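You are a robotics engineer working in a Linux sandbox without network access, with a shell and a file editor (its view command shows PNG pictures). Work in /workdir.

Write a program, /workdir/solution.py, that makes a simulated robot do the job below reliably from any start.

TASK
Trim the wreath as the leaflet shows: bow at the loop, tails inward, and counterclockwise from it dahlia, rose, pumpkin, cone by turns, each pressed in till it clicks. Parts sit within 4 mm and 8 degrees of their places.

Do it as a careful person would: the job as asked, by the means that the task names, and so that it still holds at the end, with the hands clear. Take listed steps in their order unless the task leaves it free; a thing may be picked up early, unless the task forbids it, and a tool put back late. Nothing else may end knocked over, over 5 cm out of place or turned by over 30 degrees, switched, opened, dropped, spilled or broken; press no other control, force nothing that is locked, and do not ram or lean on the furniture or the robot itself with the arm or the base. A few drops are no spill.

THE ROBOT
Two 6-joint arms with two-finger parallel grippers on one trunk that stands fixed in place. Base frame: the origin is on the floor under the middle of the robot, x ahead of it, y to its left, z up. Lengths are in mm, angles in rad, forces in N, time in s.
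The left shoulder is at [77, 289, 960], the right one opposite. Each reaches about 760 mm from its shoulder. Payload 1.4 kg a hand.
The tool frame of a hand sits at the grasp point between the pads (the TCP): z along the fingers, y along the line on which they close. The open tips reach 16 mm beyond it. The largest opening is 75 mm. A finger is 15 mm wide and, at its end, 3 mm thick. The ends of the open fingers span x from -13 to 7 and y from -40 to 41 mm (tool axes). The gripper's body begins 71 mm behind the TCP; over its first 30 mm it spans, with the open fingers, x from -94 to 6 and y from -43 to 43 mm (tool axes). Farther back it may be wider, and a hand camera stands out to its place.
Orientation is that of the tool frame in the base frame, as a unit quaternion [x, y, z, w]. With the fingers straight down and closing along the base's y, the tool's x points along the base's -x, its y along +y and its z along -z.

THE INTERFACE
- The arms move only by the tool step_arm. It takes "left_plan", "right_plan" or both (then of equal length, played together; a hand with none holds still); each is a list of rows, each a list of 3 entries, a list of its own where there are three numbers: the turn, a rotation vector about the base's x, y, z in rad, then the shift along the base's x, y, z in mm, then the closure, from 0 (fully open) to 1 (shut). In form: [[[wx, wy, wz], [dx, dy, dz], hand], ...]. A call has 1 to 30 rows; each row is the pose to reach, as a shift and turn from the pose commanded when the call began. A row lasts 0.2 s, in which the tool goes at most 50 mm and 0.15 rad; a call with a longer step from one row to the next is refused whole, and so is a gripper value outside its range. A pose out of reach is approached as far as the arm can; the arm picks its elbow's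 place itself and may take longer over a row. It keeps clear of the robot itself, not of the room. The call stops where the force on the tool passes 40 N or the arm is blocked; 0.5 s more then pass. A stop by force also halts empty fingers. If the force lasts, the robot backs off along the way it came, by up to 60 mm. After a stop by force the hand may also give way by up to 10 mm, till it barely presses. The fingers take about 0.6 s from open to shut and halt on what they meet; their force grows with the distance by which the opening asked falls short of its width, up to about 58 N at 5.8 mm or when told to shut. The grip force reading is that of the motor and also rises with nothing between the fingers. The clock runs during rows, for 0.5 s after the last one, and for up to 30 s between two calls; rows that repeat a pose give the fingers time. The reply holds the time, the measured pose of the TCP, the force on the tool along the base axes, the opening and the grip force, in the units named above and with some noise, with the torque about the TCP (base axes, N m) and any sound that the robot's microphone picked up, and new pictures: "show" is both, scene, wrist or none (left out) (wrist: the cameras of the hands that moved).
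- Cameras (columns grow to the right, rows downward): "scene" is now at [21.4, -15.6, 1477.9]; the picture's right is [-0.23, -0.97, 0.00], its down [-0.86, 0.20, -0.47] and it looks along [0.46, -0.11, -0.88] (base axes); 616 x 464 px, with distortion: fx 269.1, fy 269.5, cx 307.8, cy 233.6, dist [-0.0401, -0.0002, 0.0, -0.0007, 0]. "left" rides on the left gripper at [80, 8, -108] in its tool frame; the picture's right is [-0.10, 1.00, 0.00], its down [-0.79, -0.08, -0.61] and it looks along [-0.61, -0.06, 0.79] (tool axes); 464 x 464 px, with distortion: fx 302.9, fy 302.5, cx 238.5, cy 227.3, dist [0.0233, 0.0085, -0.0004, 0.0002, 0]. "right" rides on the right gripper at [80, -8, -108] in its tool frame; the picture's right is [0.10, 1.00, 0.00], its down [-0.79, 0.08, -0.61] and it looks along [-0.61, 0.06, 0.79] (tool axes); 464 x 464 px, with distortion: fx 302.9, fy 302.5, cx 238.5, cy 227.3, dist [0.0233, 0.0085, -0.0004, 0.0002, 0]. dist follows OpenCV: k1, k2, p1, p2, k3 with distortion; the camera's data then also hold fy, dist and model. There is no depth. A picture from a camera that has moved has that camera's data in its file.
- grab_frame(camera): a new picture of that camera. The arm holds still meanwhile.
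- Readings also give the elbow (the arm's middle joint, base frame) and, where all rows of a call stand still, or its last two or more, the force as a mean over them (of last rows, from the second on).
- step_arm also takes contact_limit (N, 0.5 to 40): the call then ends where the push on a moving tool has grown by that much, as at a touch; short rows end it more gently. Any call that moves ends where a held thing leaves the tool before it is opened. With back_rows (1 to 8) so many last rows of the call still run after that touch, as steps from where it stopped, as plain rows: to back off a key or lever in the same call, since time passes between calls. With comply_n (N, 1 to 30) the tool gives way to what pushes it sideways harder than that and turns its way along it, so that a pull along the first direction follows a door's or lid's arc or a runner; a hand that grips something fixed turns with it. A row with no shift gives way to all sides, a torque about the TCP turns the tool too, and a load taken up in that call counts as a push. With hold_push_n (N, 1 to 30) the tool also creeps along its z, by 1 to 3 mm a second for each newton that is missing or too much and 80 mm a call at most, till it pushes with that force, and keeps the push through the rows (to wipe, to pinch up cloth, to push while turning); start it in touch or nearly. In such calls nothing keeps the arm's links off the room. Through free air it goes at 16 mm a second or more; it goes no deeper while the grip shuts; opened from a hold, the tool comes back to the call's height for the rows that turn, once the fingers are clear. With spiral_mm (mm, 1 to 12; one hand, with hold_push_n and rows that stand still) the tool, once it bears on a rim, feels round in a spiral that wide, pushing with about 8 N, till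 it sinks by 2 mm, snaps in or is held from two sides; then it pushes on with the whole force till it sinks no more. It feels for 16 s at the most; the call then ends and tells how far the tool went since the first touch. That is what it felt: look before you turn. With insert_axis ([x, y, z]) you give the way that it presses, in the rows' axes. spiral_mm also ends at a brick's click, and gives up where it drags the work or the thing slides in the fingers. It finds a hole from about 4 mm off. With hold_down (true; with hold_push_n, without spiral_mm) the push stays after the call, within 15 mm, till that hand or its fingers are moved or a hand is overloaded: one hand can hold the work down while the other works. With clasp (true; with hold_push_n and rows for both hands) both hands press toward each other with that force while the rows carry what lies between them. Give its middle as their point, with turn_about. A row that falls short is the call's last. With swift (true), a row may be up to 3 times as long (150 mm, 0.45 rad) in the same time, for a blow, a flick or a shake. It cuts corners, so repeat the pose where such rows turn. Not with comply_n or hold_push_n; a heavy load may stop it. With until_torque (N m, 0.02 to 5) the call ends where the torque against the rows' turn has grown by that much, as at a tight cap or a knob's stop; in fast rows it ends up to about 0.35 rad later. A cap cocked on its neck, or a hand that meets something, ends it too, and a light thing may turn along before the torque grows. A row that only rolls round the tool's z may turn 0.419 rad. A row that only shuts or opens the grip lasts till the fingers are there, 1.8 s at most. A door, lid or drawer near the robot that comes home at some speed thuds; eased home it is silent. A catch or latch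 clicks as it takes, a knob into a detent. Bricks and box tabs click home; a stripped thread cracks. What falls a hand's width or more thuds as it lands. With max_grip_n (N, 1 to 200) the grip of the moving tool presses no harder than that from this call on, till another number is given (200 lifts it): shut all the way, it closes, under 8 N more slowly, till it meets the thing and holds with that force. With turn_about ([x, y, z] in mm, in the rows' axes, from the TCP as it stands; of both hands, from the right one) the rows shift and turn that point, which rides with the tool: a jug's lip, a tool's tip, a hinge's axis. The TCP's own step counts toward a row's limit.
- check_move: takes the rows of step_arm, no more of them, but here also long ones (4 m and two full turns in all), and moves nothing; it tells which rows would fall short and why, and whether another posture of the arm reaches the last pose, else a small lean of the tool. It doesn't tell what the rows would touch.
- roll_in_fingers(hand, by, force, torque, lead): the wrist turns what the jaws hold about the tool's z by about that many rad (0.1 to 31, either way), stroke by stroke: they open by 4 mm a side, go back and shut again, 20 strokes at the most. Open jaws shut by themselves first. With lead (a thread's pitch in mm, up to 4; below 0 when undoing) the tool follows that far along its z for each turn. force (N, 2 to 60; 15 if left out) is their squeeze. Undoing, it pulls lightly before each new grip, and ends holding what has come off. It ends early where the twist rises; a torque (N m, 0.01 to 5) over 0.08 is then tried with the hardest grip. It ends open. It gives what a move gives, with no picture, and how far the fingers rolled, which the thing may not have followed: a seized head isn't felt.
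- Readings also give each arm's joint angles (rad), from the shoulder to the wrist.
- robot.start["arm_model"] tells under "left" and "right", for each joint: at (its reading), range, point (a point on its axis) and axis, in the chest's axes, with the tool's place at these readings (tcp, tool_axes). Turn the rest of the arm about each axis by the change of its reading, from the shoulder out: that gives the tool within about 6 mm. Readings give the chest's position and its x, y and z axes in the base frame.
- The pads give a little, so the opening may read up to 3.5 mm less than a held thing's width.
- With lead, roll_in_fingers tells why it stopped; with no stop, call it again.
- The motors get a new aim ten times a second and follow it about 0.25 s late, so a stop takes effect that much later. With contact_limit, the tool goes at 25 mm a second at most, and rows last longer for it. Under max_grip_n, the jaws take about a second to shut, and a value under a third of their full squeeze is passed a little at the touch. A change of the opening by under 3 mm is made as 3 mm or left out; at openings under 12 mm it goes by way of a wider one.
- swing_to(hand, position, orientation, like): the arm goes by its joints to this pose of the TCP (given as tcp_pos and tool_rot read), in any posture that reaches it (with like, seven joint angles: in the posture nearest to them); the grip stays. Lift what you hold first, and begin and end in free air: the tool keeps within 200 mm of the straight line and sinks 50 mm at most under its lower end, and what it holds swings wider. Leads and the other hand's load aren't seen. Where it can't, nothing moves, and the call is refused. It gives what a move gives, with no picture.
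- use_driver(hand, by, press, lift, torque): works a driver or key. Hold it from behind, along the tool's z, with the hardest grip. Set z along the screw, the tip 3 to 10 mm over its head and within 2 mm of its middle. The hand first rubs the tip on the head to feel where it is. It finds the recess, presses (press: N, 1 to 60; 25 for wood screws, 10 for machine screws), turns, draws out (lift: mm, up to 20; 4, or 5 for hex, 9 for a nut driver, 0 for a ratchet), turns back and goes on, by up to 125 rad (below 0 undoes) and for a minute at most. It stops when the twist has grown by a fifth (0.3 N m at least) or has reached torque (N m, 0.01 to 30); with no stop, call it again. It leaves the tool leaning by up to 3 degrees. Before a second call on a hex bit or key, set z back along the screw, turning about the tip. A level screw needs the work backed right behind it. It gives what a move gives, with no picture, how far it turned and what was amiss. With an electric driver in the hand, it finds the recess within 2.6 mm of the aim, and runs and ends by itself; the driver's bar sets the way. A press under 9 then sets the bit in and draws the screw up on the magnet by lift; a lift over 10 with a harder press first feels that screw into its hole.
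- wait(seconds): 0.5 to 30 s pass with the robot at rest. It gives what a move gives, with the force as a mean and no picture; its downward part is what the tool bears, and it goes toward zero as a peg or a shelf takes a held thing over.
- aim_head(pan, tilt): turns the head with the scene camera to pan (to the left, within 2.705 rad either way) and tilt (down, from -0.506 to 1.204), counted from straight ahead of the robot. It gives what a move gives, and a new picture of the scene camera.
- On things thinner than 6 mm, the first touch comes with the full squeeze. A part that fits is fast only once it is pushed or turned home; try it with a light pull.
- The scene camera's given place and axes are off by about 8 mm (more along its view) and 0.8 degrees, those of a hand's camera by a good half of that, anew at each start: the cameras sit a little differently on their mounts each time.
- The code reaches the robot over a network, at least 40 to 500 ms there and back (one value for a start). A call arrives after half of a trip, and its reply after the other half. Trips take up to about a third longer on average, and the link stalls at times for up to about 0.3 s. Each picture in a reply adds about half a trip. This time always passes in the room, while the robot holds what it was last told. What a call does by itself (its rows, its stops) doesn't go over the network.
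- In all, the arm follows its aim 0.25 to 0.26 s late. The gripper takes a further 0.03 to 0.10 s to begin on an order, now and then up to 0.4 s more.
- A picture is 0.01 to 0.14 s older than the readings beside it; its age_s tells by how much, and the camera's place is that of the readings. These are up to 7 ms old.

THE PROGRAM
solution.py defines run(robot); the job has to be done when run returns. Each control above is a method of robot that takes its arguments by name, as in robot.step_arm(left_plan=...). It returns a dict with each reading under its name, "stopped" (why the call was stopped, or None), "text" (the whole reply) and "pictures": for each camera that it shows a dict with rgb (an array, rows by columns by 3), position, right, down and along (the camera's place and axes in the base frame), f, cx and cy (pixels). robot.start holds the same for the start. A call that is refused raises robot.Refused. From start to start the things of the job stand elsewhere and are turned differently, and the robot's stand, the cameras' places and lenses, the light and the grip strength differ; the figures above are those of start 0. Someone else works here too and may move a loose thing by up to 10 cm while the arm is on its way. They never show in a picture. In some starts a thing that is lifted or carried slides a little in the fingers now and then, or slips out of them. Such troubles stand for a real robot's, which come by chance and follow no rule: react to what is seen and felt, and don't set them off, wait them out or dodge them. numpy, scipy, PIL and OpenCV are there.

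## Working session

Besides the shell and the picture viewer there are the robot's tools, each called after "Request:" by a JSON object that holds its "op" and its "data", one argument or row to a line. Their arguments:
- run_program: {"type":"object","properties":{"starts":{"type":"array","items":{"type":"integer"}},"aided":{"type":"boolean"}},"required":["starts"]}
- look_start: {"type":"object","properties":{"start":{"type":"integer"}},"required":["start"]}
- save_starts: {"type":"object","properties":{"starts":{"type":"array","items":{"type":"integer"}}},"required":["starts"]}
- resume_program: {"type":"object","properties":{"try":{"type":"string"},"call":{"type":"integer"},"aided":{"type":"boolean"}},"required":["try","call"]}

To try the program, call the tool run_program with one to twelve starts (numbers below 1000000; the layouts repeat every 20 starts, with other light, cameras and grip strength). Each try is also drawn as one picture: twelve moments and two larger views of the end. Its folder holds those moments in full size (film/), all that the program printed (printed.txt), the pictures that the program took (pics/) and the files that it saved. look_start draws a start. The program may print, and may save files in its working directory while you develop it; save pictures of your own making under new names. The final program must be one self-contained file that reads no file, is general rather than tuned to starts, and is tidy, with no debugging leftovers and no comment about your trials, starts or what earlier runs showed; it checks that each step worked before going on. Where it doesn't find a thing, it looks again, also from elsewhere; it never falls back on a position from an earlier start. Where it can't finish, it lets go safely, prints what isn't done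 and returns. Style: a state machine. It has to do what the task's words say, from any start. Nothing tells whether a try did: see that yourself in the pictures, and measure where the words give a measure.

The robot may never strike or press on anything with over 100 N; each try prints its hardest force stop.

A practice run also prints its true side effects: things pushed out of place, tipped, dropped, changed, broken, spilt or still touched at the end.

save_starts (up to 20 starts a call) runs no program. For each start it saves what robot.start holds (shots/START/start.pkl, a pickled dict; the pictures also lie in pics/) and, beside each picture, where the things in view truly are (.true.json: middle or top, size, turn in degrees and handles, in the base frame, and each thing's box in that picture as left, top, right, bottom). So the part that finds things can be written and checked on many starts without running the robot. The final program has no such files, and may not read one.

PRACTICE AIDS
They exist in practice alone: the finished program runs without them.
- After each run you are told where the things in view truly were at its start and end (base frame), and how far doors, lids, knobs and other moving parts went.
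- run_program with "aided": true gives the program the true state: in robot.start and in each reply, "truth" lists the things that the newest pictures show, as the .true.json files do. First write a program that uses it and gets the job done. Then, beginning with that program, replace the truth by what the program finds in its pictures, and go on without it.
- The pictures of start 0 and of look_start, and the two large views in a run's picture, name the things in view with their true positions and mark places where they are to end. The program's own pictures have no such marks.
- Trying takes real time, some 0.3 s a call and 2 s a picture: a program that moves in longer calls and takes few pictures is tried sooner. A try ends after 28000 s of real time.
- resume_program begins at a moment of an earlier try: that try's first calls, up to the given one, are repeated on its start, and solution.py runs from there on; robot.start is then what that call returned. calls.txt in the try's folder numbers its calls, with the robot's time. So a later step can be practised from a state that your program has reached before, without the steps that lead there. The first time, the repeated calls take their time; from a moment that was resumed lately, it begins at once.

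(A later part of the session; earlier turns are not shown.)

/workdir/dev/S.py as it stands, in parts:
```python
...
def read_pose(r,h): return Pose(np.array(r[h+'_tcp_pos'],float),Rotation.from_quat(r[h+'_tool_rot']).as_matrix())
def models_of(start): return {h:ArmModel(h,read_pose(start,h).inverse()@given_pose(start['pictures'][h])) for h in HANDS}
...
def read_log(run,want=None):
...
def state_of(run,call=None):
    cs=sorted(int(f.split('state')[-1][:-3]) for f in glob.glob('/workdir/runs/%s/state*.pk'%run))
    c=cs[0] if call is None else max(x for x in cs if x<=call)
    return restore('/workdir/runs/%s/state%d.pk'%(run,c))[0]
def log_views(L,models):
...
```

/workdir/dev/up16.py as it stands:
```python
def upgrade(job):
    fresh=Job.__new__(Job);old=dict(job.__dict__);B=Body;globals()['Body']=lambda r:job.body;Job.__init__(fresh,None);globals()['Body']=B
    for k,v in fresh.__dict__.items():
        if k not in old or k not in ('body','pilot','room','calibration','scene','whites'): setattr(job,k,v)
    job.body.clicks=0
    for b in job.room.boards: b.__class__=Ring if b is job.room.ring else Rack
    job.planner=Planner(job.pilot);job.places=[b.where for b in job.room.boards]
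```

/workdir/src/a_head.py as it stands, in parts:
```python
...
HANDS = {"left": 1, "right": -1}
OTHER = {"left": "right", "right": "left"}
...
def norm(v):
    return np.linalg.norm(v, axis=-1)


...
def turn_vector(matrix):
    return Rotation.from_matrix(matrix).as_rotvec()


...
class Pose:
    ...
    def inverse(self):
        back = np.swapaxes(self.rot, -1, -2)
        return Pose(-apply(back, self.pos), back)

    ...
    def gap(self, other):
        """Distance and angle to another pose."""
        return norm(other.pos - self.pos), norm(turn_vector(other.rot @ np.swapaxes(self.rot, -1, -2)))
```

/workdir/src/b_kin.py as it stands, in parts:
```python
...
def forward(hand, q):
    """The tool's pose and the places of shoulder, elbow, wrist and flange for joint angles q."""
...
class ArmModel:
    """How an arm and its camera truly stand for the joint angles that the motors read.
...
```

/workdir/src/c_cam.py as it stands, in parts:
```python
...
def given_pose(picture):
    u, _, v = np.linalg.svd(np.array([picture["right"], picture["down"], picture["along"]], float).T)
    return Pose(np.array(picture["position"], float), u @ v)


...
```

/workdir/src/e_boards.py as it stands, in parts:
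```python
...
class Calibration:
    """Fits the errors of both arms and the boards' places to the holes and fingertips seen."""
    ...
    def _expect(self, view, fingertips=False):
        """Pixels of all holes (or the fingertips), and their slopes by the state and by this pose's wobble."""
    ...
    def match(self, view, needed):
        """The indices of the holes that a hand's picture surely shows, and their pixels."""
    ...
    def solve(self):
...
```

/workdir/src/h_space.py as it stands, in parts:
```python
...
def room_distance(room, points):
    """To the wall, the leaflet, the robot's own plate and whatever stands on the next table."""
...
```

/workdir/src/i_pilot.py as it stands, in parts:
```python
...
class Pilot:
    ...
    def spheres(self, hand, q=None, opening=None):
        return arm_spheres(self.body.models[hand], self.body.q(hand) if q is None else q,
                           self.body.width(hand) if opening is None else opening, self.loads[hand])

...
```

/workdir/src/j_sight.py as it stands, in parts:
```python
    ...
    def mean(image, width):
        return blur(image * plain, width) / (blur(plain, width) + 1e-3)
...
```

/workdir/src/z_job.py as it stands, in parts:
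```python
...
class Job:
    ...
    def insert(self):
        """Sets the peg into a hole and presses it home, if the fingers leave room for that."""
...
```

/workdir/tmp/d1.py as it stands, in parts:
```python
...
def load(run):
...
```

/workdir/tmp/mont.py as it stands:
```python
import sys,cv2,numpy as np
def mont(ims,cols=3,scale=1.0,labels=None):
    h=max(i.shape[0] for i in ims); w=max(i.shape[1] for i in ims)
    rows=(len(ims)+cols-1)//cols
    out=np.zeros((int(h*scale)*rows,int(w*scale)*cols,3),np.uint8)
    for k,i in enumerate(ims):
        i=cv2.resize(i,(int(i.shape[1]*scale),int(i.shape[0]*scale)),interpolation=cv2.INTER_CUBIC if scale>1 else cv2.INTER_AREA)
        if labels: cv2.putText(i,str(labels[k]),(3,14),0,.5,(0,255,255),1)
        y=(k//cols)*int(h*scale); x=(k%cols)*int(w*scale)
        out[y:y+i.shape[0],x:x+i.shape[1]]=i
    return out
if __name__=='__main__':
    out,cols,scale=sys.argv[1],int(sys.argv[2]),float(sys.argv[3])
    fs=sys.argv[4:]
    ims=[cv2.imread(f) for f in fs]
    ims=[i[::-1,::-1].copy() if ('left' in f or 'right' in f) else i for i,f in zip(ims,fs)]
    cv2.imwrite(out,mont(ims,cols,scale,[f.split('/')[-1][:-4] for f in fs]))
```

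View /workdir/tmp/m.png

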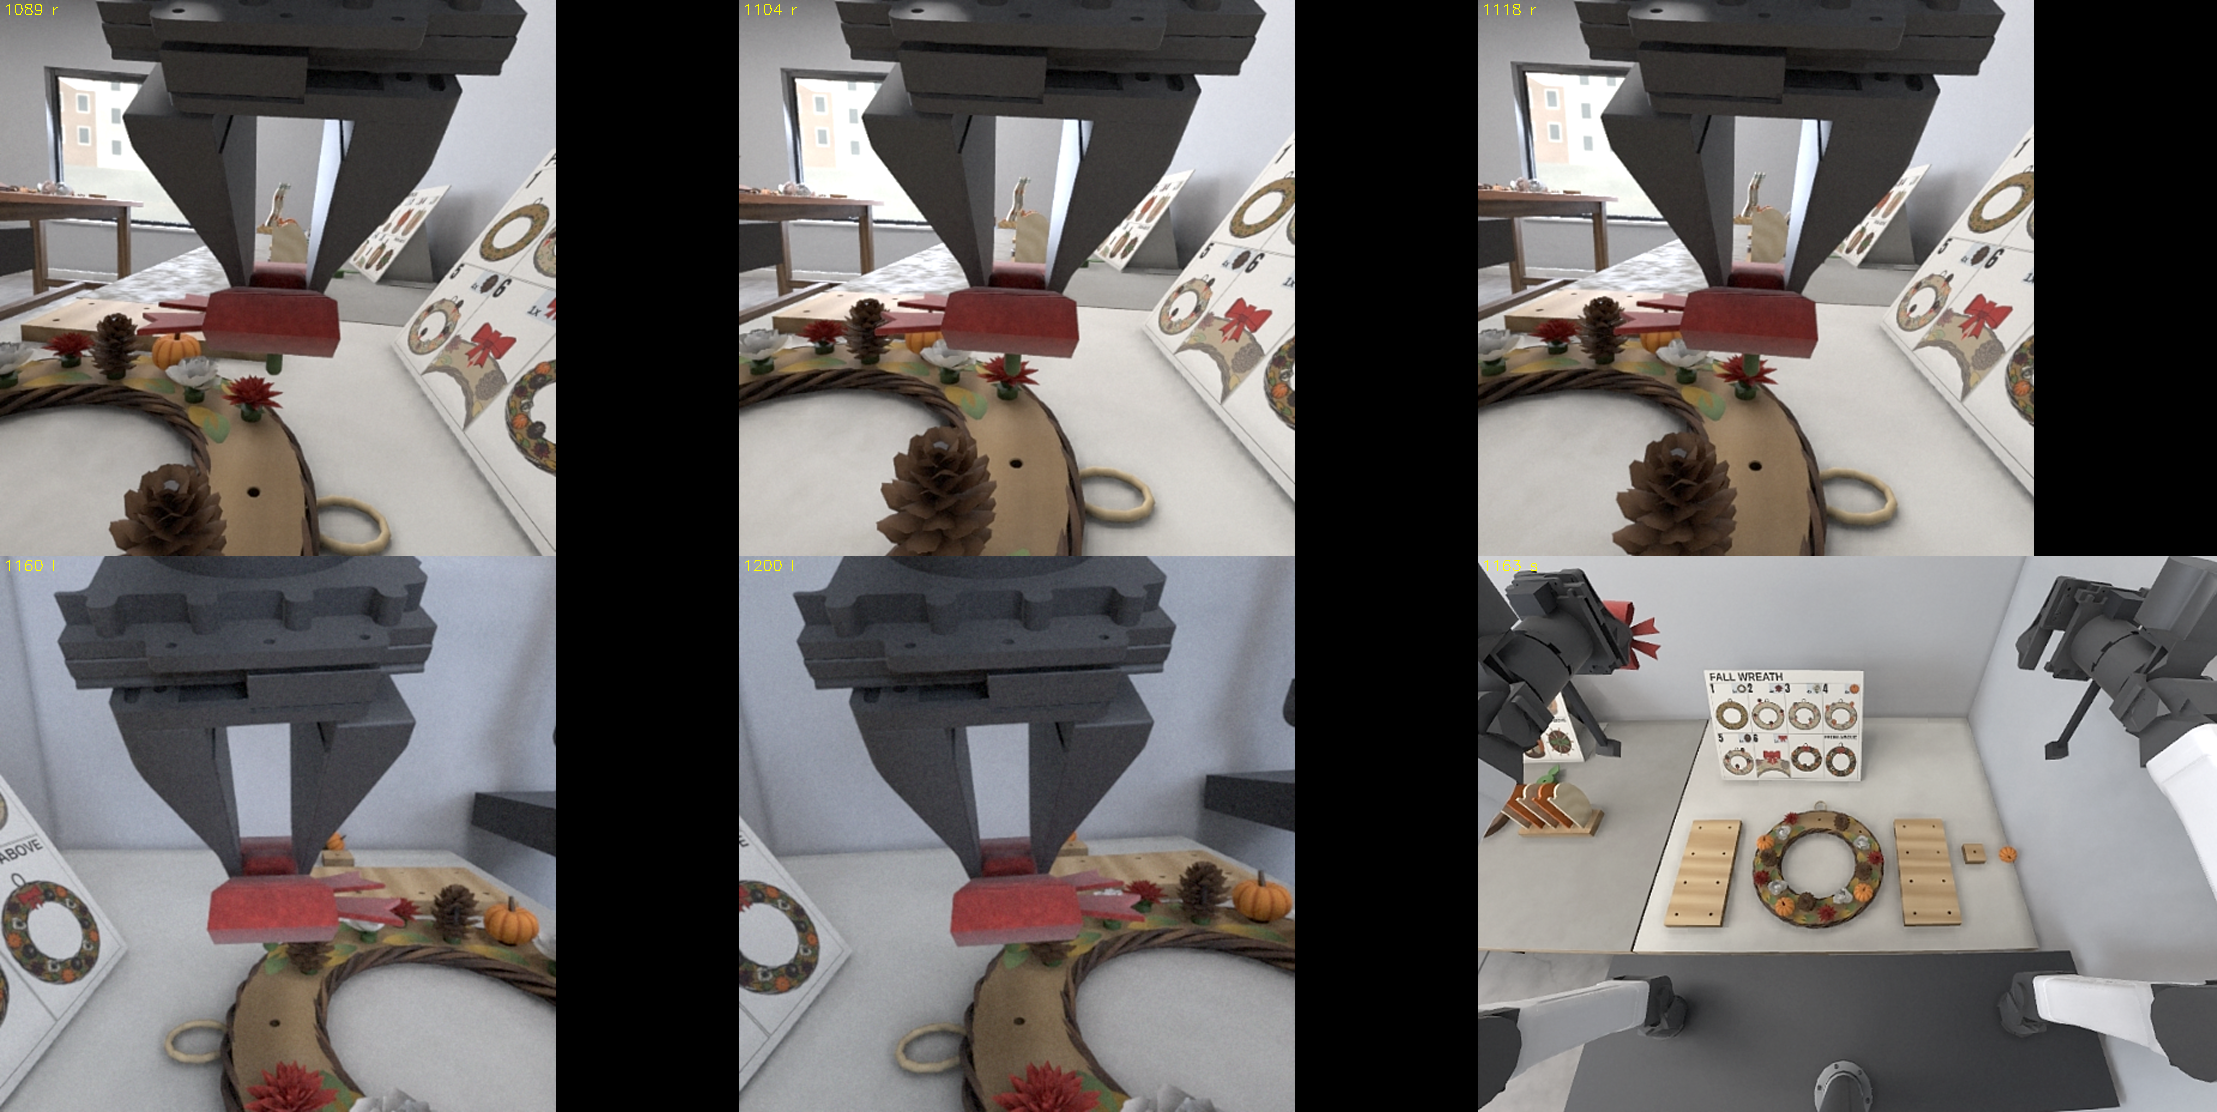

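```bash
cd /workdir && cat > tmp/j1.py <<'E'
import sys;sys.path.insert(0,'/workdir/dev')
from S import *
L=read_log('021_start14',[])
print([k for k in L[1087][2].keys()])
for c in list(range(1086,1095))+list(range(1102,1110))+list(range(1116,1122)):
    r=L[c][2]
    if 'right_tcp_pos' not in r: continue
    k=[x for x in r if x.startswith('right_joint')][0]
    print(c,L[c][0],np.array(r[k]),inverse('right',read_pose(r,'right')))
E
python3 tmp/j1.py
cat > tmp/j2.py <<'E'
import sys;sys.path.insert(0,'/workdir/dev')
from S import *
for run in sorted(glob.glob('/workdir/runs/021*')):
    L=read_log(run.split('/')[-1],[])
    out=[]
    for c,(n,k,r) in enumerate(L):
        for h in HANDS:
            ks=[x for x in r if x.startswith(h+'_joint')]
            if ks and n=='step_arm' and h+'_plan' in k and r[ks[0]][3]<0.55: out.append('%d%s:%.2f'%(c,h[0],r[ks[0]][3]))
    print(run[-8:],' '.join(out))
E
python3 tmp/j2.py
```

```text
['stopped', 'text', 'clock', 'left_tcp_pos', 'left_tool_rot', 'left_wrist_force', 'left_wrist_torque', 'left_width', 'left_grasp_force', 'left_joint angles', 'left_elbow', 'right_tcp_pos', 'right_tool_rot', 'right_wrist_force', 'right_wrist_torque', 'right_width', 'right_grasp_force', 'right_joint angles', 'right_elbow', "right joints allow a turn about the tool's z of", 'chest position', 'chest axes', 'head pan, tilt', 'truth', 'pictures']
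1086 step_arm [ 0.84  0.52  0.    1.5   0.44  1.58 -0.05] [ 0.84  0.52  1.5   0.44  1.58 -0.05]
1087 step_arm [ 0.48  1.04  0.    0.76  0.92  0.95 -1.  ] [ 0.48  1.04  0.76  0.92  0.95 -1.  ]
1088 step_arm [ 0.48  1.06  0.    0.66  0.95  0.95 -1.  ] [ 0.48  1.06  0.66  0.95  0.95 -1.  ]
1090 step_arm [ 0.54  1.24  0.    0.34  1.06  0.96 -0.94] [ 0.54  1.25  0.31  1.08  0.96 -0.94]
1091 step_arm [ 0.55  1.25  0.    0.37  1.09  0.96 -0.93] [ 0.55  1.25  0.37  1.09  0.97 -0.93]
1092 wait [ 0.55  1.25  0.    0.43  1.09  0.96 -0.93] [ 0.55  1.25  0.44  1.09  0.96 -0.93]
1093 step_arm [ 0.55  1.25  0.    0.43  1.09  0.96 -0.93] [ 0.55  1.25  0.43  1.09  0.96 -0.93]
1094 step_arm [ 0.09 -0.17  0.    1.48  0.23  1.72 -0.06] [ 0.08 -0.17  1.48  0.23  1.71 -0.06]
1102 step_arm [ 0.83  0.53  0.    1.5   0.43  1.57 -0.04] [ 0.83  0.53  1.5   0.43  1.57 -0.04]
1103 step_arm [ 0.48  1.04  0.    0.75  0.91  0.95 -1.  ] [ 0.48  1.04  0.74  0.91  0.95 -1.  ]
1105 step_arm [ 0.64  1.12  0.    0.34  1.1   0.85 -0.86] [ 0.64  1.11  0.36  1.09  0.85 -0.86]
1106 step_arm [ 0.55  1.25  0.    0.39  1.07  0.96 -0.92] [ 0.55  1.26  0.36  1.09  0.96 -0.91]
1107 wait [ 0.55  1.25  0.    0.39  1.07  0.96 -0.92] [ 0.55  1.26  0.36  1.09  0.96 -0.91]
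1108 step_arm [ 0.55  1.25  0.    0.33  1.15  0.96 -0.92] [ 0.55  1.25  0.33  1.15  0.96 -0.92]
1109 step_arm [ 0.08 -0.17  0.    1.48  0.23  1.71 -0.06] [ 0.08 -0.16  1.48  0.23  1.71 -0.06]
1116 step_arm [ 0.83  0.51  0.    1.53  0.4   1.57 -0.04] [ 0.83  0.51  1.53  0.4   1.57 -0.05]
1117 step_arm [ 0.49  1.05  0.    0.7   0.92  0.96 -0.98] [ 0.49  1.05  0.7   0.91  0.96 -0.98]
1119 step_arm [ 0.64  1.15  0.    0.38  1.07  0.89 -0.86] [ 0.64  1.15  0.38  1.07  0.89 -0.86]
1120 step_arm [ 0.56  1.26  0.    0.36  1.06  0.98 -0.91] [ 0.56  1.26  0.36  1.06  0.98 -0.9 ]
1121 wait [ 0.56  1.26  0.    0.36  1.06  0.98 -0.91] [ 0.56  1.26  0.36  1.06  0.98 -0.9 ]
1_start1 489r:0.47 497r:0.43 583r:0.48 1043l:0.52 1044l:0.50 1045l:0.47 1046l:0.51 1047l:0.34
_start10 49r:0.46 55r:0.39 155l:0.53 161l:0.51 324l:0.50
_start13 179r:0.50 334l:0.53 462r:0.31 779r:0.50
_start14 1090r:0.34 1091r:0.37 1093r:0.43 1105r:0.34 1106r:0.39 1108r:0.33 1119r:0.38 1120r:0.36 1122r:0.40
1_start3 
1_start8 6l:0.53 7l:0.50
```

```bash
cd /workdir && cat > tmp/j3.py <<'E'
import sys;sys.path.insert(0,'/workdir/dev')
from S import *
L=read_log('021_start14',[])
last=None
for c in range(1000,len(L)):
    for t in L[c][2].get('truth') or []:
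        if 'ring' in t['name'] and (t['centre'],t['yaw'])!=last: print(c,t['centre'],t['yaw']);last=(t['centre'],t['yaw'])
for c in range(1086,1095):
    r=L[c][2]
    if 'right_tcp_pos' in r: print(c,r['right_tcp_pos'],r['right_wrist_force'],r['right_wrist_torque'],r['right_elbow'],r['clock'])
print(L[1093][2]['text'])
job=state_of('021_start14',1085)
print(job.room)
for c in (1087,1090,1091,1093):
    q=inverse('right',read_pose(L[c][2],'right'))
    cs,rs=job.pilot.spheres('right',q)
    d=room_distance(job.room,cs)-rs;i=d.argmin();print(c,d[i],cs[i],rs[i],i,len(rs),(cs[:,2]-rs).min())
E
python3 tmp/j3.py; ls runs/021_start14 runs/021_start14/film
```

```text
1000 [431.0, 63.0, 749.0] -89.0
1218 [431.0, 65.0, 750.0] -89.0
1219 [430.0, 65.0, 749.0] -89.0
1086 [406.4, 80.5, 922.5] [0.1, -0.4, -0.7] [0.01, 0.03, -0.02] [160.9, -188.0, 1188.9] 2213.7
1087 [538.7, 23.1, 876.9] [-3.0, -0.7, -1.1] [-0.02, -0.03, -0.01] [280.0, -186.0, 1094.0] 2215.7
1088 [548.0, 29.5, 896.2] [-0.5, -0.8, 0.6] [0.0, -0.02, 0.0] [282.2, -184.1, 1089.0] 2216.7
1090 [541.2, 68.0, 888.0] [-1.5, -1.2, -0.2] [-0.01, -0.04, -0.01] [291.0, -161.0, 1046.1] 2218.1
1091 [530.7, 62.7, 869.5] [-2.2, -1.6, -0.3] [0.0, -0.03, -0.01] [291.0, -160.0, 1042.9] 2219.1
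1092 [520.9, 56.7, 849.9] [-8.1, -5.3, -3.2] [0.03, -0.01, -0.03] [291.0, -160.0, 1042.9] 2220.2
1093 [520.9, 56.7, 850.0] [-7.7, -4.1, -1.4] [0.02, -0.03, 0.02] [291.0, -160.0, 1042.9] 2221.0
1094 [496.7, -289.4, 1303.5] [0.0, 0.6, 0.6] [0.02, -0.03, 0.02] [35.1, -302.0, 1219.9] 2224.6
clock: 2221.0
left_tcp_pos: [484.4, 296.1, 1261.7]
left_tool_rot: [0.003, 0.719, 0.0, 0.695]
left_wrist_force: [-0.1, 0.3, 0.4]
left_wrist_torque: [0.01, 0.01, -0.01]
left_width: 75.0
left_grasp_force: 0.0
left_joint angles: [0.012, -0.255, 0.0, 1.667, 0.194, 1.578, -0.003]
left_elbow: [13.0, 301.0, 1215.0]
right_tcp_pos: [520.9, 56.7, 850.0]
right_tool_rot: [0.671, -0.658, -0.255, -0.227]
right_wrist_force: [-7.7, -4.1, -1.4]
right_wrist_torque: [0.02, -0.03, 0.02]
right_width: 21.1
right_grasp_force: 59.9
right_joint angles: [0.546, 1.251, 0.0, 0.435, 1.089, 0.965, -0.929]
right_elbow: [291.0, -160.0, 1042.9]
right hand out of reach, approached as far as the arm can: row 1 (row 1: the arm can't take that pose from this posture; short by 18.0 mm and 0.0 rad)
right joints allow a turn about the tool's z of: [0.0, -1.047]
chest position: [0.1, 0.1, 960.1]
chest axes: [[1.0, 0.0, 0.0], [0.0, 1.0, 0.0], [0.0, 0.0, 1.0]]
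head pan, tilt: [0.0, 1.002]
Room(ring=Ring(where=array([414.6 ,  73.49,   0.01])), racks=[Rack(where=array([400.33, 356.02,  -0.  ])), Rack(where=array([ 399.75, -197.16,    0.  ]))], block=array([ 436., -330.,    0.]), leaflet=array([707.5 , 169.5 ,  -0.03]), wall=np.float64(-436.0), front=np.float64(198.0))
1087 83.54547057432873 [ 178.86 -238.35 1026.72] 50.0 116 120 825.95283193793
1090 59.04400640034581 [ 184.5  -224.82 1001.1 ] 50.0 116 120 835.9087782047053
1091 59.08674041445107 [ 184.28 -224.51 1001.18] 50.0 116 120 818.3335142355282
1093 59.44266771211882 [ 184.21 -224.63 1001.56] 50.0 116 120 799.8935499476685
runs/021_start14:
calls.txt
dev.txt
film
film.png
fits
log.pk
pics
printed.txt
solution.py
state1001.pk
state1011.pk
state1017.pk
state1033.pk
state1035.pk
state1041.pk
state1049.pk
state1053.pk
state1064.pk
state1070.pk
state1079.pk
state1085.pk
state1096.pk
state1101.pk
state1111.pk
state1115.pk
state1125.pk
state1135.pk
state1137.pk
state1145.pk
state1153.pk
state1157.pk
state116.pk
state1163.pk
state1167.pk
state1173.pk
state1177.pk
state118.pk
state1183.pk
state1187.pk
state1193.pk
state1197.pk
state122.pk
state1221.pk
state129.pk
state133.pk
state152.pk
state154.pk
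state158.pk
state166.pk
state170.pk
state194.pk
state198.pk
state211.pk
state214.pk
state218.pk
state226.pk
state230.pk
state250.pk
state252.pk
state256.pk
state263.pk
state267.pk
state282.pk
state284.pk
state288.pk
state296.pk
state300.pk
state315.pk
state317.pk
state321.pk
state328.pk
state332.pk
state352.pk
state354.pk
state362.pk
state369.pk
state373.pk
state422.pk
state424.pk
state43.pk
state432.pk
state433.pk
state435.pk
state439.pk
state44.pk
state447.pk
state450.pk
state454.pk
state462.pk
state466.pk
state477.pk
state483.pk
state499.pk
state501.pk
state509.pk
state510.pk
state512.pk
state516.pk
state52.pk
state524.pk
state528.pk
state535.pk
state539.pk
state546.pk
state550.pk
state557.pk
state567.pk
state569.pk
state573.pk
state581.pk
state585.pk
state60.pk
state624.pk
state626.pk
state634.pk
state635.pk
state637.pk
state64.pk
state645.pk
state646.pk
state648.pk
state656.pk
state657.pk
state659.pk
state667.pk
state668.pk
state670.pk
state678.pk
state679.pk
state681.pk
state689.pk
state690.pk
state692.pk
state700.pk
state701.pk
state703.pk
state711.pk
state712.pk
state714.pk
state722.pk
state723.pk
state725.pk
state733.pk
state734.pk
state736.pk
state744.pk
state745.pk
state747.pk
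state751.pk
state759.pk
state763.pk
state770.pk
state774.pk
state781.pk
state785.pk
state792.pk
state80.pk
state802.pk
state804.pk
state812.pk
state82.pk
state820.pk
state824.pk
state839.pk
state841.pk
state847.pk
state855.pk
state859.pk
state87.pk
state875.pk
state877.pk
state881.pk
state889.pk
state893.pk
state900.pk
state904.pk
state911.pk
state915.pk
state922.pk
state932.pk
state934.pk
state938.pk
state944.pk
state948.pk
state95.pk
state964.pk
state966.pk
state970.pk
state978.pk
state982.pk
state99.pk
state993.pk

runs/021_start14/film:
00_0s.png
01_182s.png
02_565s.png
03_894s.png
04_1257s.png
05_1432s.png
06_1577s.png
07_1846s.png
08_2214s.png
09_2310s.png
10_2415s.png
11_2487s.png
```

```bash
cd /workdir && cat > tmp/j4.py <<'E'
import sys;sys.path.insert(0,'/workdir/dev')
from S import *
G=[]
for run in sorted(glob.glob('/workdir/runs/021*')):
    run=run.split('/')[-1]
    f=open('/workdir/runs/%s/log.pk'%run,'rb');c=-1;prev={}
    while True:
        try: n,k,r=pickle.load(f)
        except Exception: break
        c+=1
        if c==0: M=models_of(r);keys=None
        if n=='grab_frame' and k['camera'] in HANDS:
            h=k['camera'];p=r['pictures'][h]
            t=given_pose(p)@M[h].given_mount.inverse();g=t.gap(read_pose(prev,h))
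            G.append((g[0],np.degrees(g[1]),inverse(h,t)[2],c,run,p.get('age_s')))
            if keys is None: keys=list(r.keys()),list(p.keys())
        prev={**prev,**r}
print(keys)
d=np.array([g[0] for g in G]);print(len(d),np.percentile(d,[10,25,50,75,90,95,99,100]))
for g in sorted(G,reverse=True)[:40]: print('%.1f mm %.2f deg q3 %.2f #%d %s %s'%g)
E
python3 tmp/j4.py
```

```text
(['stopped', 'text', 'taken', 'truth', 'pictures'], ['position', 'right', 'down', 'along', 'f', 'cx', 'cy', 'fy', 'dist', 'model', 'age_s', 'rgb'])
1155 [0.42 0.6  0.84 1.15 1.49 1.77 2.24 9.24]
9.2 mm 1.27 deg q3 0.57 #335 021_start13 0.078
4.9 mm 0.55 deg q3 1.50 #500 021_start1 0.033
4.2 mm 0.40 deg q3 0.72 #1104 021_start14 0.112
3.9 mm 0.22 deg q3 0.75 #492 021_start1 0.024
3.2 mm 0.41 deg q3 0.90 #42 021_start14 0.122
3.2 mm 0.42 deg q3 0.97 #23 021_start13 0.073
3.0 mm 0.46 deg q3 0.78 #1069 021_start1 0.033
2.7 mm 0.31 deg q3 1.10 #1284 021_start1 0.043
2.4 mm 0.29 deg q3 2.44 #90 021_start1 0.025
2.3 mm 0.14 deg q3 1.52 #585 021_start1 0.032
2.3 mm 0.07 deg q3 1.12 #738 021_start10 0.056
2.2 mm 0.18 deg q3 1.49 #409 021_start1 0.04
2.2 mm 0.21 deg q3 2.74 #999 021_start14 0.116
2.2 mm 0.10 deg q3 0.67 #1118 021_start14 0.123
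2.1 mm 0.30 deg q3 0.85 #446 021_start1 0.016
2.1 mm 0.10 deg q3 1.34 #50 021_start1 0.028
2.1 mm 0.29 deg q3 0.89 #1180 021_start14 0.128
2.1 mm 0.18 deg q3 2.50 #938 021_start14 0.136
2.1 mm 0.15 deg q3 2.43 #1108 021_start1 0.046
2.0 mm 0.19 deg q3 1.15 #122 021_start14 0.12
2.0 mm 0.16 deg q3 1.60 #32 021_start1 0.019
2.0 mm 0.24 deg q3 1.44 #1145 021_start14 0.117
2.0 mm 0.30 deg q3 0.85 #36 021_start3 0.038
2.0 mm 0.27 deg q3 1.90 #767 021_start3 0.03
2.0 mm 0.14 deg q3 1.27 #7 021_start1 0.036
2.0 mm 0.11 deg q3 1.89 #652 021_start14 0.131
2.0 mm 0.21 deg q3 0.78 #342 021_start13 0.077
2.0 mm 0.10 deg q3 1.02 #808 021_start1 0.029
2.0 mm 0.05 deg q3 1.35 #164 021_start1 0.042
2.0 mm 0.21 deg q3 0.98 #7 021_start14 0.109
1.9 mm 0.07 deg q3 1.01 #750 021_start1 0.02
1.9 mm 0.13 deg q3 0.74 #453 021_start1 0.015
1.9 mm 0.32 deg q3 2.45 #38 021_start3 0.035
1.9 mm 0.11 deg q3 1.36 #409 021_start10 0.055
1.9 mm 0.10 deg q3 2.18 #10 021_start10 0.045
1.9 mm 0.32 deg q3 2.58 #18 021_start10 0.036
1.9 mm 0.15 deg q3 1.81 #810 021_start14 0.113
1.9 mm 0.15 deg q3 1.23 #206 021_start10 0.043
1.9 mm 0.05 deg q3 2.66 #37 021_start10 0.03
1.9 mm 0.19 deg q3 2.03 #845 021_start14 0.115
```

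```bash
cd /workdir && cat > tmp/j5.py <<'E'
import sys;sys.path.insert(0,'/workdir/dev')
from S import *
for run in sorted(glob.glob('/workdir/runs/021*')):
    run=run.split('/')[-1]
    f=open('/workdir/runs/%s/log.pk'%run,'rb');c=-1;prev={};pend={};G=[];H=[];lastmove={};trips=[]
    while True:
        try: n,k,r=pickle.load(f)
        except Exception: break
        c+=1
        if c==0: M=models_of(r)
        if n=='step_arm':
            h='left' if 'left_plan' in k else 'right';o=OTHER[h];pend.pop(h,None)
            if o in pend:
                a,b=pend.pop(o);z=read_pose(r,o);G.append((a.gap(b)[0],b.gap(z)[0],a.gap(z)[0],*(z.pos-a.pos)))
            if o in lastmove:
                a,size=lastmove.pop(o);H.append((size,a.gap(read_pose(r,o))[0]))
            lastmove[h]=(read_pose(r,h),norm(np.array(k[h+'_plan'][-1][1])))
        if n=='grab_frame' and k['camera'] in HANDS:
            h=k['camera'];p=r['pictures'][h]
            pend[h]=(read_pose(prev,h),given_pose(p)@M[h].given_mount.inverse())
        prev={**prev,**r}
    G=np.array(G);H=np.array(H)
    print(run,len(G),np.median(G,0),np.percentile(G[:,:3],90,axis=0),[ (len(H[(H[:,0]>=a)&(H[:,0]<b)]),np.median(H[(H[:,0]>=a)&(H[:,0]<b),1]).round(2)) for a,b in ((0,1),(1,30),(30,120),(120,999))])
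E
python3 tmp/j5.py 2>&1 | grep -v Warn
```

```text
021_start1 32 [0.64 0.65 0.22 0.   0.   0.  ] [0.94 0.91 1.01] [(17, np.float64(0.14)), (9, np.float64(0.32)), (8, np.float64(0.17)), (64, np.float64(0.17))]
021_start10 21 [ 0.86  0.81  0.22  0.   -0.1   0.1 ] [1.37 1.09 0.54] [(10, np.float64(0.12)), (1, np.float64(0.0)), (9, np.float64(0.17)), (47, np.float64(0.22))]
021_start13 28 [ 0.67  0.67  0.2   0.1  -0.1   0.1 ] [1.   0.93 0.57] [(17, np.float64(0.1)), (4, np.float64(0.37)), (12, np.float64(0.16)), (58, np.float64(0.21))]
021_start14 41 [ 0.76  0.74  0.22  0.    0.   -0.1 ] [1.13 0.99 0.47] [(26, np.float64(0.2)), (3, np.float64(0.1)), (21, np.float64(0.17)), (90, np.float64(0.21))]
021_start3 29 [0.67 0.66 0.24 0.1  0.   0.  ] [1.5  0.94 0.99] [(22, np.float64(0.12)), (14, np.float64(0.14)), (7, np.float64(0.33)), (59, np.float64(0.22))]
021_start8 36 [0.57 0.45 0.23 0.   0.   0.  ] [0.88 0.68 0.73] [(28, np.float64(0.14)), (11, np.float64(0.24)), (16, np.float64(0.17)), (68, np.float64(0.21))]
```

```bash
cd /workdir && cat > tmp/j6.py <<'E'
import sys;sys.path.insert(0,'/workdir/dev')
from S import *
np.set_printoptions(precision=3)
for run in sorted(glob.glob('/workdir/runs/021*')):
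    run=run.split('/')[-1]
    f=open('/workdir/runs/%s/log.pk'%run,'rb');c=-1;prev={};G={h:[] for h in HANDS};S={h:[] for h in HANDS}
    while True:
        try: n,k,r=pickle.load(f)
        except Exception: break
        c+=1
        if c==0: M=models_of(r)
        if n=='grab_frame' and k['camera'] in HANDS:
            h=k['camera'];p=r['pictures'][h]
            E=read_pose(prev,h).inverse()@given_pose(p)@M[h].given_mount.inverse()
            G[h].append(np.r_[np.degrees(turn_vector(E.rot)),E.pos]);last=p,prev[h+'_tcp_pos'],prev[h+'_tool_rot'],prev[h+'_joint angles']
        prev={**prev,**r}
    for h in HANDS:
        g=np.array(G[h]);print(run,h,np.median(g,0),1.48*np.median(np.abs(g-np.median(g,0)),0),M[h].given_mount.pos)
print({k:v for k,v in last[0].items() if k!='rgb'},last[1:])
E
python3 tmp/j6.py 2>&1 | grep -v Warn
```

```text
021_start1 left [ 0.031 -0.043 -0.001  0.291 -0.325  0.052] [0.066 0.056 0.053 0.49  0.38  0.375] [  79.7      8.632 -108.066]
021_start1 right [ 0.015 -0.029  0.053 -0.055  0.322 -0.227] [0.061 0.061 0.061 0.568 0.651 0.493] [  80.168   -8.835 -108.296]
021_start10 left [-0.017 -0.058 -0.041 -0.79  -0.368 -0.287] [0.075 0.059 0.061 0.304 0.555 0.298] [  80.685    7.893 -107.775]
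021_start10 right [ 0.069 -0.02   0.011  0.558 -0.222  0.353] [0.053 0.053 0.051 0.29  0.58  0.327] [  78.701   -7.741 -107.958]
021_start13 left [-0.04  -0.126 -0.019 -0.236  0.443 -0.279] [0.064 0.077 0.049 0.509 0.347 0.25 ] [  79.898    7.147 -107.669]
021_start13 right [-0.089 -0.002  0.024  0.082 -0.1    0.492] [0.082 0.085 0.062 0.235 0.362 0.41 ] [  79.418   -7.242 -108.098]
021_start14 left [-0.065 -0.081 -0.04   0.091  0.668  0.113] [0.061 0.058 0.052 0.38  0.433 0.277] [  79.233    7.042 -107.641]
021_start14 right [-0.082 -0.014  0.047 -0.415 -0.44  -0.057] [0.074 0.059 0.048 0.748 0.586 0.828] [  80.069   -6.838 -107.979]
021_start3 left [ 0.061 -0.007  0.078 -0.383 -0.049 -0.211] [0.088 0.11  0.061 0.331 0.422 0.298] [  80.43     7.171 -107.711]
021_start3 right [-0.033 -0.07   0.115  0.295 -0.595  0.062] [0.069 0.094 0.086 0.598 0.777 0.426] [  78.9   -7.6 -107.7]
021_start8 left [ 0.072  0.005  0.092  0.009 -0.094  0.152] [0.054 0.044 0.048 0.401 0.341 0.327] [  80.132    8.024 -108.264]
021_start8 right [ 0.082  0.027  0.087  0.091  0.172 -0.299] [0.063 0.06  0.05  0.473 0.514 0.354] [  79.914   -8.818 -107.822]
{'position': array([489.4,  68.4, 906.1]), 'right': array([0.841, 0.533, 0.096]), 'down': array([-0.017, -0.151,  0.988]), 'along': array([ 0.541, -0.833, -0.118]), 'f': 302.9, 'cx': 238.5, 'cy': 227.3, 'fy': 302.5, 'dist': array([ 0.023,  0.009, -0.   ,  0.   ,  0.   ]), 'model': 'radial', 'age_s': 0.108} ([562.3, -43.8, 887.6], [0.421, 0.82, -0.165, 0.351], [0.552, 0.885, 0.0, 1.079, 0.414, 1.314, -0.293])
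```

```bash
cd /workdir && cat > tmp/j7.py <<'E'
import sys;sys.path.insert(0,'/workdir/dev')
from S import *
np.set_printoptions(precision=2)
run='021_start14'
f=open('/workdir/runs/%s/log.pk'%run,'rb');c=-1;prev={};rows=[]
while True:
    try: n,k,r=pickle.load(f)
    except Exception: break
    c+=1
    if c==0: M=models_of(r);print(repr(list(r['pictures']['left']['right'])),r['left_tool_rot'])
    if n=='grab_frame' and k['camera']=='right':
        h=k['camera'];p=r['pictures'][h];T=read_pose(prev,h)
        C=given_pose(p)@M[h].given_mount.inverse()
        E=T.inverse()@C
        qj=np.delete(prev[h+'_joint angles'],2);J=forward(h,qj)[0]
        rows.append((c,prev[h+'_width'],E.pos,C.pos-T.pos,J.pos-T.pos,J.pos-C.pos,qj))
    prev={**prev,**r}
for r in rows[:70]: print(*r)
E
python3 tmp/j7.py 2>&1 | grep -v Warn
```

```text
[np.float64(0.095), np.float64(0.9955), np.float64(-0.0039)] [-0.001, 1.0, -0.001, -0.003]
24 75.0 [-0.9  -0.29  0.06] [0.72 0.6  0.12] [ 0.06 -0.01  0.41] [-0.66 -0.61  0.29] [ 0.81  0.55  1.22  1.19  1.61 -0.2 ]
26 75.0 [-1.43 -1.06  0.18] [0.17 1.69 0.55] [-0.33  0.18 -0.43] [-0.5  -1.51 -0.98] [ 1.16  0.06  2.15  0.35  1.98 -1.01]
28 75.0 [-1.27 -0.89  1.01] [0.38 1.72 0.56] [0.21 0.05 0.41] [-0.17 -1.67 -0.15] [ 0.29  0.15  2.15  0.36  0.8  -1.46]
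31 75.0 [-1.25 -1.33  0.13] [-0.33  1.73  0.51] [ 0.23 -0.37  0.38] [ 0.56 -2.1  -0.13] [ 0.58  1.06  0.6   1.43  1.21 -1.99]
34 75.0 [ 0.3  -0.3   0.35] [-0.3   0.07 -0.45] [ 0.27 -0.1   0.06] [ 0.57 -0.17  0.52] [0.52 0.19 1.83 0.66 1.28 1.06]
36 75.0 [ 0.64 -0.19 -0.05] [-0.48  0.38 -0.26] [-0.21  0.47  0.01] [0.26 0.08 0.28] [1.16 0.14 2.   0.58 2.12 1.92]
38 75.0 [ 0.64 -0.7   0.49] [-0.51  0.42 -0.84] [-0.22 -0.13 -0.37] [ 0.29 -0.54  0.48] [ 0.64 -0.23  2.7  -0.22  1.44  1.48]
40 75.0 [-0.83 -0.55 -0.06] [0.75 0.53 0.39] [-0.03 -0.26 -0.1 ] [-0.77 -0.79 -0.5 ] [ 0.38 -0.36  2.37  0.8   1.45 -0.82]
42 75.0 [-1.31 -2.12 -2.01] [2.1  1.37 1.99] [-0.28 -0.21 -0.4 ] [-2.38 -1.57 -2.39] [ 0.34  0.8   0.92  1.43  1.57 -1.25]
46 75.0 [-0.02 -0.88 -0.49] [-0.91 -0.06  0.41] [ 0.22 -0.06  0.08] [ 1.13 -0.01 -0.34] [ 0.35 -0.31  2.51  0.95  2.1   1.61]
48 75.0 [-1.06 -0.57  0.44] [ 0.72  0.91 -0.54] [ 0.1   0.13 -0.17] [-0.62 -0.78  0.36] [ 0.07  0.27  2.04  1.09  1.43 -1.23]
50 75.0 [ 0.03 -0.47 -0.59] [-0.42 -0.16  0.6 ] [-0.22 -0.46 -0.19] [ 0.2  -0.3  -0.79] [ 0.4  -0.31  2.54  0.76  2.09  0.79]
52 75.0 [-0.43  0.03  0.08] [ 0.33  0.29 -0.06] [0.3  0.15 0.21] [-0.03 -0.14  0.27] [ 0.   -0.13  2.44  0.76  1.57 -0.64]
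55 66.0 [ 0.65 -0.98 -0.31] [-1.12  0.47  0.02] [ 0.21 -0.02  0.02] [ 1.33 -0.49  0.  ] [ 0.03 -0.3   2.57  0.75  1.92  1.36]
62 43.4 [-0.99  0.12  0.39] [0.57 0.85 0.32] [0.2 0.3 0.6] [-0.38 -0.55  0.28] [ 0.81  0.52  1.52  0.42  1.56 -0.04]
67 43.4 [-0.86 -0.9   0.28] [1.02 0.74 0.15] [ 0.02  0.46 -0.41] [-1.   -0.28 -0.56] [ 0.54  0.44  1.7   0.67  1.32 -0.85]
84 75.0 [-0.6  -0.01  0.05] [0.43 0.19 0.38] [-0.09 -0.09  0.06] [-0.52 -0.28 -0.33] [-0.09  0.31  2.02  0.08  1.31 -0.4 ]
87 75.0 [ 0.2  -0.77 -0.91] [-1.03  0.48  0.43] [ 0.13  0.81 -0.2 ] [ 1.16  0.33 -0.63] [0.35 0.81 1.26 1.02 2.44 1.53]
90 66.0 [ 0.53 -0.7  -0.67] [-1.02  0.26  0.34] [-0.49 -0.1  -0.41] [ 0.52 -0.36 -0.75] [0.09 0.73 1.32 0.83 1.98 1.02]
97 42.6 [-1.22 -0.25  0.07] [0.84 0.59 0.7 ] [0.15 0.02 0.07] [-0.69 -0.57 -0.64] [ 0.81  0.52  1.51  0.44  1.57 -0.04]
102 42.6 [-1.19 -1.13  0.57] [0.36 1.69 0.18] [-0.44  0.3  -0.47] [-0.8  -1.39 -0.65] [ 0.96  0.35  1.81  0.64  1.21 -1.07]
120 74.6 [-0.    0.13 -0.25] [-0.12  0.18  0.18] [ 0.17 -0.31  0.36] [ 0.29 -0.49  0.18] [0.41 0.74 1.34 0.45 2.05 0.57]
122 74.6 [-1.6   0.46  1.16] [0.15 1.98 0.45] [-0.48  0.31 -0.43] [-0.63 -1.66 -0.88] [-0.    0.89  1.15  0.63  0.78 -1.1 ]
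125 65.7 [-0.49 -0.02  0.35] [0.5  0.31 0.13] [0.1  0.47 0.53] [-0.4   0.17  0.4 ] [ 0.22  0.71  1.51  0.09  1.36 -0.29]
131 45.6 [-0.66 -0.21  0.44] [0.68 0.46 0.07] [0.21 0.02 0.38] [-0.47 -0.44  0.31] [ 0.81  0.52  1.51  0.43  1.56 -0.05]
136 45.6 [-1.06 -0.1   0.52] [0.76 0.84 0.32] [ 0.44 -0.47 -0.18] [-0.32 -1.32 -0.5 ] [ 0.77  0.88  0.97  0.57  1.58 -0.17]
170 74.6 [-0.84 -0.32  1.1 ] [0.45 1.25 0.5 ] [-0.16  0.14 -0.03] [-0.61 -1.11 -0.53] [ 0.47  0.29  2.19 -0.43  0.71 -0.49]
230 74.6 [-0.61  0.2   0.64] [0.39 0.71 0.4 ] [ 0.12 -0.27 -0.4 ] [-0.26 -0.98 -0.8 ] [ 0.8   0.14  2.49 -0.78  1.58 -0.04]
267 74.6 [-0.68 -0.05  0.27] [0.32 0.31 0.58] [ 0.26 -0.29  0.5 ] [-0.06 -0.6  -0.08] [ 0.81  0.15  2.49 -0.8   1.6  -0.04]
300 74.6 [-0.52 -0.08  1.1 ] [0.57 1.06 0.19] [-0.18 -0.06 -0.46] [-0.75 -1.12 -0.65] [ 0.61  0.19  2.4  -0.7   1.1  -0.25]
332 74.6 [-0.51  0.1   0.73] [0.51 0.69 0.28] [-0.06  0.15 -0.17] [-0.57 -0.54 -0.45] [ 0.82  0.16  2.49 -0.8   1.6  -0.04]
356 74.6 [-0.21  0.17  0.3 ] [ 0.17  0.36 -0.05] [0.31 0.04 0.07] [ 0.14 -0.32  0.12] [ 0.03  0.17  2.13  0.32  1.02 -0.37]
358 74.6 [ 0.39 -0.39 -0.4 ] [-0.66  0.13  0.14] [-0.24 -0.08  0.2 ] [ 0.42 -0.21  0.06] [0.63 0.44 1.79 0.81 2.08 1.44]
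360 74.6 [-1.39 -1.14  0.55] [0.43 1.83 0.06] [-0.29 -0.25 -0.04] [-0.72 -2.08 -0.1 ] [ 0.22  0.55  1.58  0.99  1.22 -1.79]
362 74.6 [ 0.04 -0.13 -0.18] [-0.14 -0.14  0.11] [ 0.16 -0.22  0.27] [ 0.3  -0.08  0.16] [ 0.49 -0.01  2.36  0.09  1.85  0.29]
365 60.6 [-1.05 -0.51  0.33] [0.6  1.   0.32] [ 0.27 -0.02  0.27] [-0.34 -1.02 -0.05] [ 0.25  0.38  1.88  0.57  1.09 -1.15]
371 41.6 [-0.64 -0.16  0.22] [0.54 0.39 0.23] [-0.52  0.31 -0.27] [-1.06 -0.08 -0.5 ] [ 0.82  0.53  1.5   0.45  1.57 -0.04]
376 41.6 [-1.3  -1.12  0.34] [0.69 1.58 0.25] [0.3  0.17 0.45] [-0.4  -1.41  0.2 ] [ 0.76  0.32  1.85  0.73  1.25 -1.07]
426 74.5 [-0.33 -0.04 -0.48] [0.13 0.23 0.52] [0.19 0.23 0.17] [ 0.06  0.   -0.36] [-0.09  0.23  2.01  0.52  1.76 -0.61]
428 74.5 [ 0.21 -1.06 -0.77] [-1.1   0.66  0.33] [ 0.25 -0.14  0.11] [ 1.35 -0.81 -0.23] [0.11 0.46 1.88 0.87 2.44 1.66]
430 74.5 [ 0.12 -0.41 -0.79] [-0.76  0.28  0.38] [ 0.05  0.16 -0.29] [ 0.82 -0.12 -0.67] [ 0.05  0.01  2.53 -0.06  2.27  0.67]
432 74.5 [ 0.55 -0.81 -0.95] [-1.13  0.68  0.34] [ 0.26 -0.    0.3 ] [ 1.4  -0.68 -0.04] [-0.02  0.2   2.14  0.48  2.23  1.07]
452 74.5 [ 0.31 -0.49 -0.35] [-0.62  0.01  0.29] [ 0.45  0.05 -0.09] [ 1.06  0.04 -0.38] [ 0.66 -0.13  2.4   1.04  2.04  1.46]
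454 74.5 [-1.1  -0.52  0.55] [ 0.75  1.09 -0.22] [-0.22  0.35  0.09] [-0.97 -0.75  0.31] [ 0.04 -0.24  2.44  0.95  1.23 -1.31]
457 60.5 [-0.06 -0.37  0.29] [-0.04 -0.32 -0.35] [-0.26 -0.08 -0.17] [-0.22  0.24  0.18] [-0.05  0.23  2.24  1.01  1.45 -0.08]
464 41.0 [-0.71 -0.04  0.26] [0.49 0.52 0.25] [-0.2   0.17 -0.04] [-0.7  -0.35 -0.29] [ 0.82  0.51  1.54  0.41  1.57 -0.05]
483 75.0 [-0.53 -0.1   0.39] [0.51 0.17 0.4 ] [ 0.19 -0.07  0.32] [-0.31 -0.25 -0.07] [ 1.03  0.19  2.42 -0.7   2.08  0.15]
503 75.0 [-0.61 -0.01 -0.44] [0.37 0.39 0.53] [ 0.06  0.54 -0.25] [-0.31  0.15 -0.77] [-0.1   0.24  2.01  0.51  1.75 -0.62]
505 75.0 [ 0.33 -1.25 -0.75] [-1.29  0.71  0.24] [0.2  0.28 0.06] [ 1.49 -0.43 -0.18] [0.12 0.45 1.89 0.87 2.44 1.66]
507 75.0 [ 0.46 -0.57 -0.63] [-0.94  0.24  0.01] [-0.09  0.04 -0.42] [ 0.84 -0.2  -0.43] [ 0.06 -0.01  2.53 -0.05  2.28  0.69]
509 75.0 [ 0.24 -0.55 -0.59] [-0.73  0.33  0.28] [0.22 0.26 0.16] [ 0.94 -0.07 -0.12] [-0.02  0.19  2.15  0.47  2.23  1.06]
528 75.0 [-0.86 -0.44  0.92] [0.34 0.97 0.85] [-0.18  0.11 -0.03] [-0.53 -0.86 -0.88] [ 0.64  0.21  2.57 -1.08  1.12 -0.67]
539 75.0 [-0.33 -0.56  0.95] [0.68 0.89 0.26] [-0.36  0.23  0.22] [-1.04 -0.66 -0.04] [ 0.41  0.23  2.26 -0.67  0.6  -0.32]
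550 75.0 [-0.82 -0.43  1.35] [0.57 1.37 0.68] [-0.46  0.23 -0.28] [-1.03 -1.14 -0.96] [ 0.41  0.24  2.27 -0.71  0.59 -0.32]
561 75.0 [-0.41 -1.2   0.09] [ 1.14 -0.03  0.55] [-0.02  0.12 -0.01] [-1.17  0.15 -0.56] [ 0.41  0.23  2.27 -0.68  0.6  -0.33]
585 75.0 [-0.94 -0.46  0.67] [1.02 0.05 0.71] [0.05 0.32 0.51] [-0.97  0.27 -0.2 ] [ 1.02  0.17  2.41 -0.67  2.07  0.15]
628 75.0 [-0.65 -0.38 -0.24] [0.62 0.06 0.49] [ 0.2  -0.46 -0.01] [-0.42 -0.52 -0.5 ] [-0.1   0.24  2.    0.52  1.75 -0.62]
630 75.0 [-0.08 -1.23 -0.79] [-1.27  0.48  0.56] [-0.04  0.24  0.03] [ 1.23 -0.24 -0.53] [0.11 0.45 1.89 0.85 2.43 1.66]
632 75.0 [ 0.57 -0.2  -0.65] [-0.7   0.53 -0.06] [ 0.03 -0.06  0.01] [ 0.73 -0.59  0.08] [ 0.06 -0.01  2.54 -0.05  2.28  0.68]
634 75.0 [ 0.01 -1.07 -0.83] [-1.21  0.14  0.6 ] [-0.34 -0.09  0.22] [ 0.87 -0.23 -0.39] [-0.01  0.18  2.15  0.48  2.24  1.07]
639 75.0 [-0.54  0.42 -0.16] [0.23 0.66 0.11] [-0.04 -0.04 -0.2 ] [-0.26 -0.7  -0.31] [-0.09  0.23  2.01  0.51  1.74 -0.62]
641 75.0 [ 0.23 -1.16 -0.45] [-1.19  0.42  0.11] [ 0.1  -0.14 -0.26] [ 1.29 -0.57 -0.37] [0.11 0.46 1.87 0.87 2.44 1.65]
643 75.0 [ 0.28 -0.5  -0.85] [-0.92  0.34  0.29] [-0.09  0.03  0.09] [ 0.83 -0.31 -0.2 ] [ 0.04  0.    2.54 -0.07  2.27  0.67]
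645 75.0 [ 0.5  -0.64 -0.75] [-0.91  0.58  0.22] [-0.28  0.12 -0.44] [ 0.63 -0.47 -0.67] [-0.01  0.2   2.13  0.48  2.24  1.07]
650 75.0 [-0.4  -0.3  -0.41] [0.31 0.03 0.56] [-0.08  0.25  0.24] [-0.4   0.22 -0.32] [-0.09  0.24  2.    0.51  1.75 -0.62]
652 75.0 [ 0.23 -1.64 -1.08] [-1.7   0.87  0.52] [-0.43 -0.49 -0.12] [ 1.27 -1.36 -0.63] [0.11 0.45 1.88 0.87 2.44 1.65]
654 75.0 [ 0.2  -0.4  -0.87] [-0.82  0.39  0.37] [-0.38 -0.13 -0.27] [ 0.45 -0.51 -0.64] [ 0.05  0.    2.53 -0.05  2.28  0.68]
656 75.0 [ 0.4  -0.8  -0.97] [-1.09  0.59  0.45] [0.43 0.3  0.49] [ 1.52 -0.3   0.04] [-0.01  0.2   2.13  0.48  2.24  1.06]
661 75.0 [-0.91  0.06 -0.35] [0.62 0.58 0.49] [-0.28 -0.1   0.06] [-0.91 -0.68 -0.42] [-0.1   0.24  1.99  0.53  1.74 -0.63]
663 75.0 [ 0.28 -1.06 -0.78] [-1.11  0.71  0.29] [ 0.04  0.37 -0.23] [ 1.15 -0.34 -0.52] [0.12 0.45 1.89 0.86 2.43 1.66]
```

```bash
cd /workdir && cat > tmp/j8.py <<'E'
import sys;sys.path.insert(0,'/workdir/dev')
from S import *
import copy
for run in sys.argv[1:]:
    first=min(int(f.split('state')[-1][:-3]) for f in glob.glob('/workdir/runs/%s/state*.pk'%run))
    job=state_of(run,first)
    L=read_log(run,range(first))[:first]
    views=[v for v in log_views(L,job.body.models) if v.camera in HANDS and v.call>0]
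    S=[]
    for v in views:
        i,p=job.calibration.match(v,4.0)
        if len(i)>3: S.append((v,i,p))
    out=[]
    for mode in ('cam','tcp','joints','mix'):
        models=models_of(L[0][2]);boards=copy.deepcopy(job.room.boards)
        for h in HANDS: models[h].errors=job.body.models[h].errors.copy()
        C=Calibration(models,boards)
        for h in HANDS: C.mean[C.slots[h]]=ArmModel.PRIOR
        C.WOBBLE=Calibration.WOBBLE*0.02
        for v,i,p in S:
            w=copy.copy(v);h=v.camera
            play=v.qs[h]-inverse(h,read_pose(v.r,h))
            qj=np.delete(v.r[h+'_joint angles'],2)+play
            w.q={'cam':v.q,'tcp':v.qs[h],'joints':qj,'mix':(qj+v.qs[h])/2}[mode]
            C.sightings.append((w,i,p,False))
        for k in range(3): C.solve()
        r=[norm(C._expect(w)[0][i]-p) for w,i,p,_ in C.sightings]
        out.append('%s rms %.2f med %.2f'%(mode,np.sqrt(np.mean(np.concatenate(r)**2)),np.median(np.concatenate(r))))
    print(run,len(S),out,flush=True)
E
python3 tmp/j8.py 021_start1 021_start3 021_start8 021_start10 021_start13 021_start14
```

```text
021_start1 16 ['cam rms 0.56 med 0.41', 'tcp rms 0.64 med 0.48', 'joints rms 0.67 med 0.46', 'mix rms 0.64 med 0.46']
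021_start3 18 ['cam rms 0.63 med 0.41', 'tcp rms 0.56 med 0.42', 'joints rms 0.64 med 0.50', 'mix rms 0.58 med 0.47']
021_start8 18 ['cam rms 1.82 med 0.85', 'tcp rms 1.50 med 0.74', 'joints rms 1.48 med 0.83', 'mix rms 1.48 med 0.77']
021_start10 18 ['cam rms 0.61 med 0.40', 'tcp rms 0.64 med 0.39', 'joints rms 0.73 med 0.52', 'mix rms 0.66 med 0.43']
021_start13 18 ['cam rms 0.71 med 0.40', 'tcp rms 0.85 med 0.56', 'joints rms 1.04 med 0.72', 'mix rms 0.92 med 0.62']
021_start14 18 ['cam rms 0.66 med 0.49', 'tcp rms 0.56 med 0.44', 'joints rms 0.62 med 0.50', 'mix rms 0.57 med 0.48']
```

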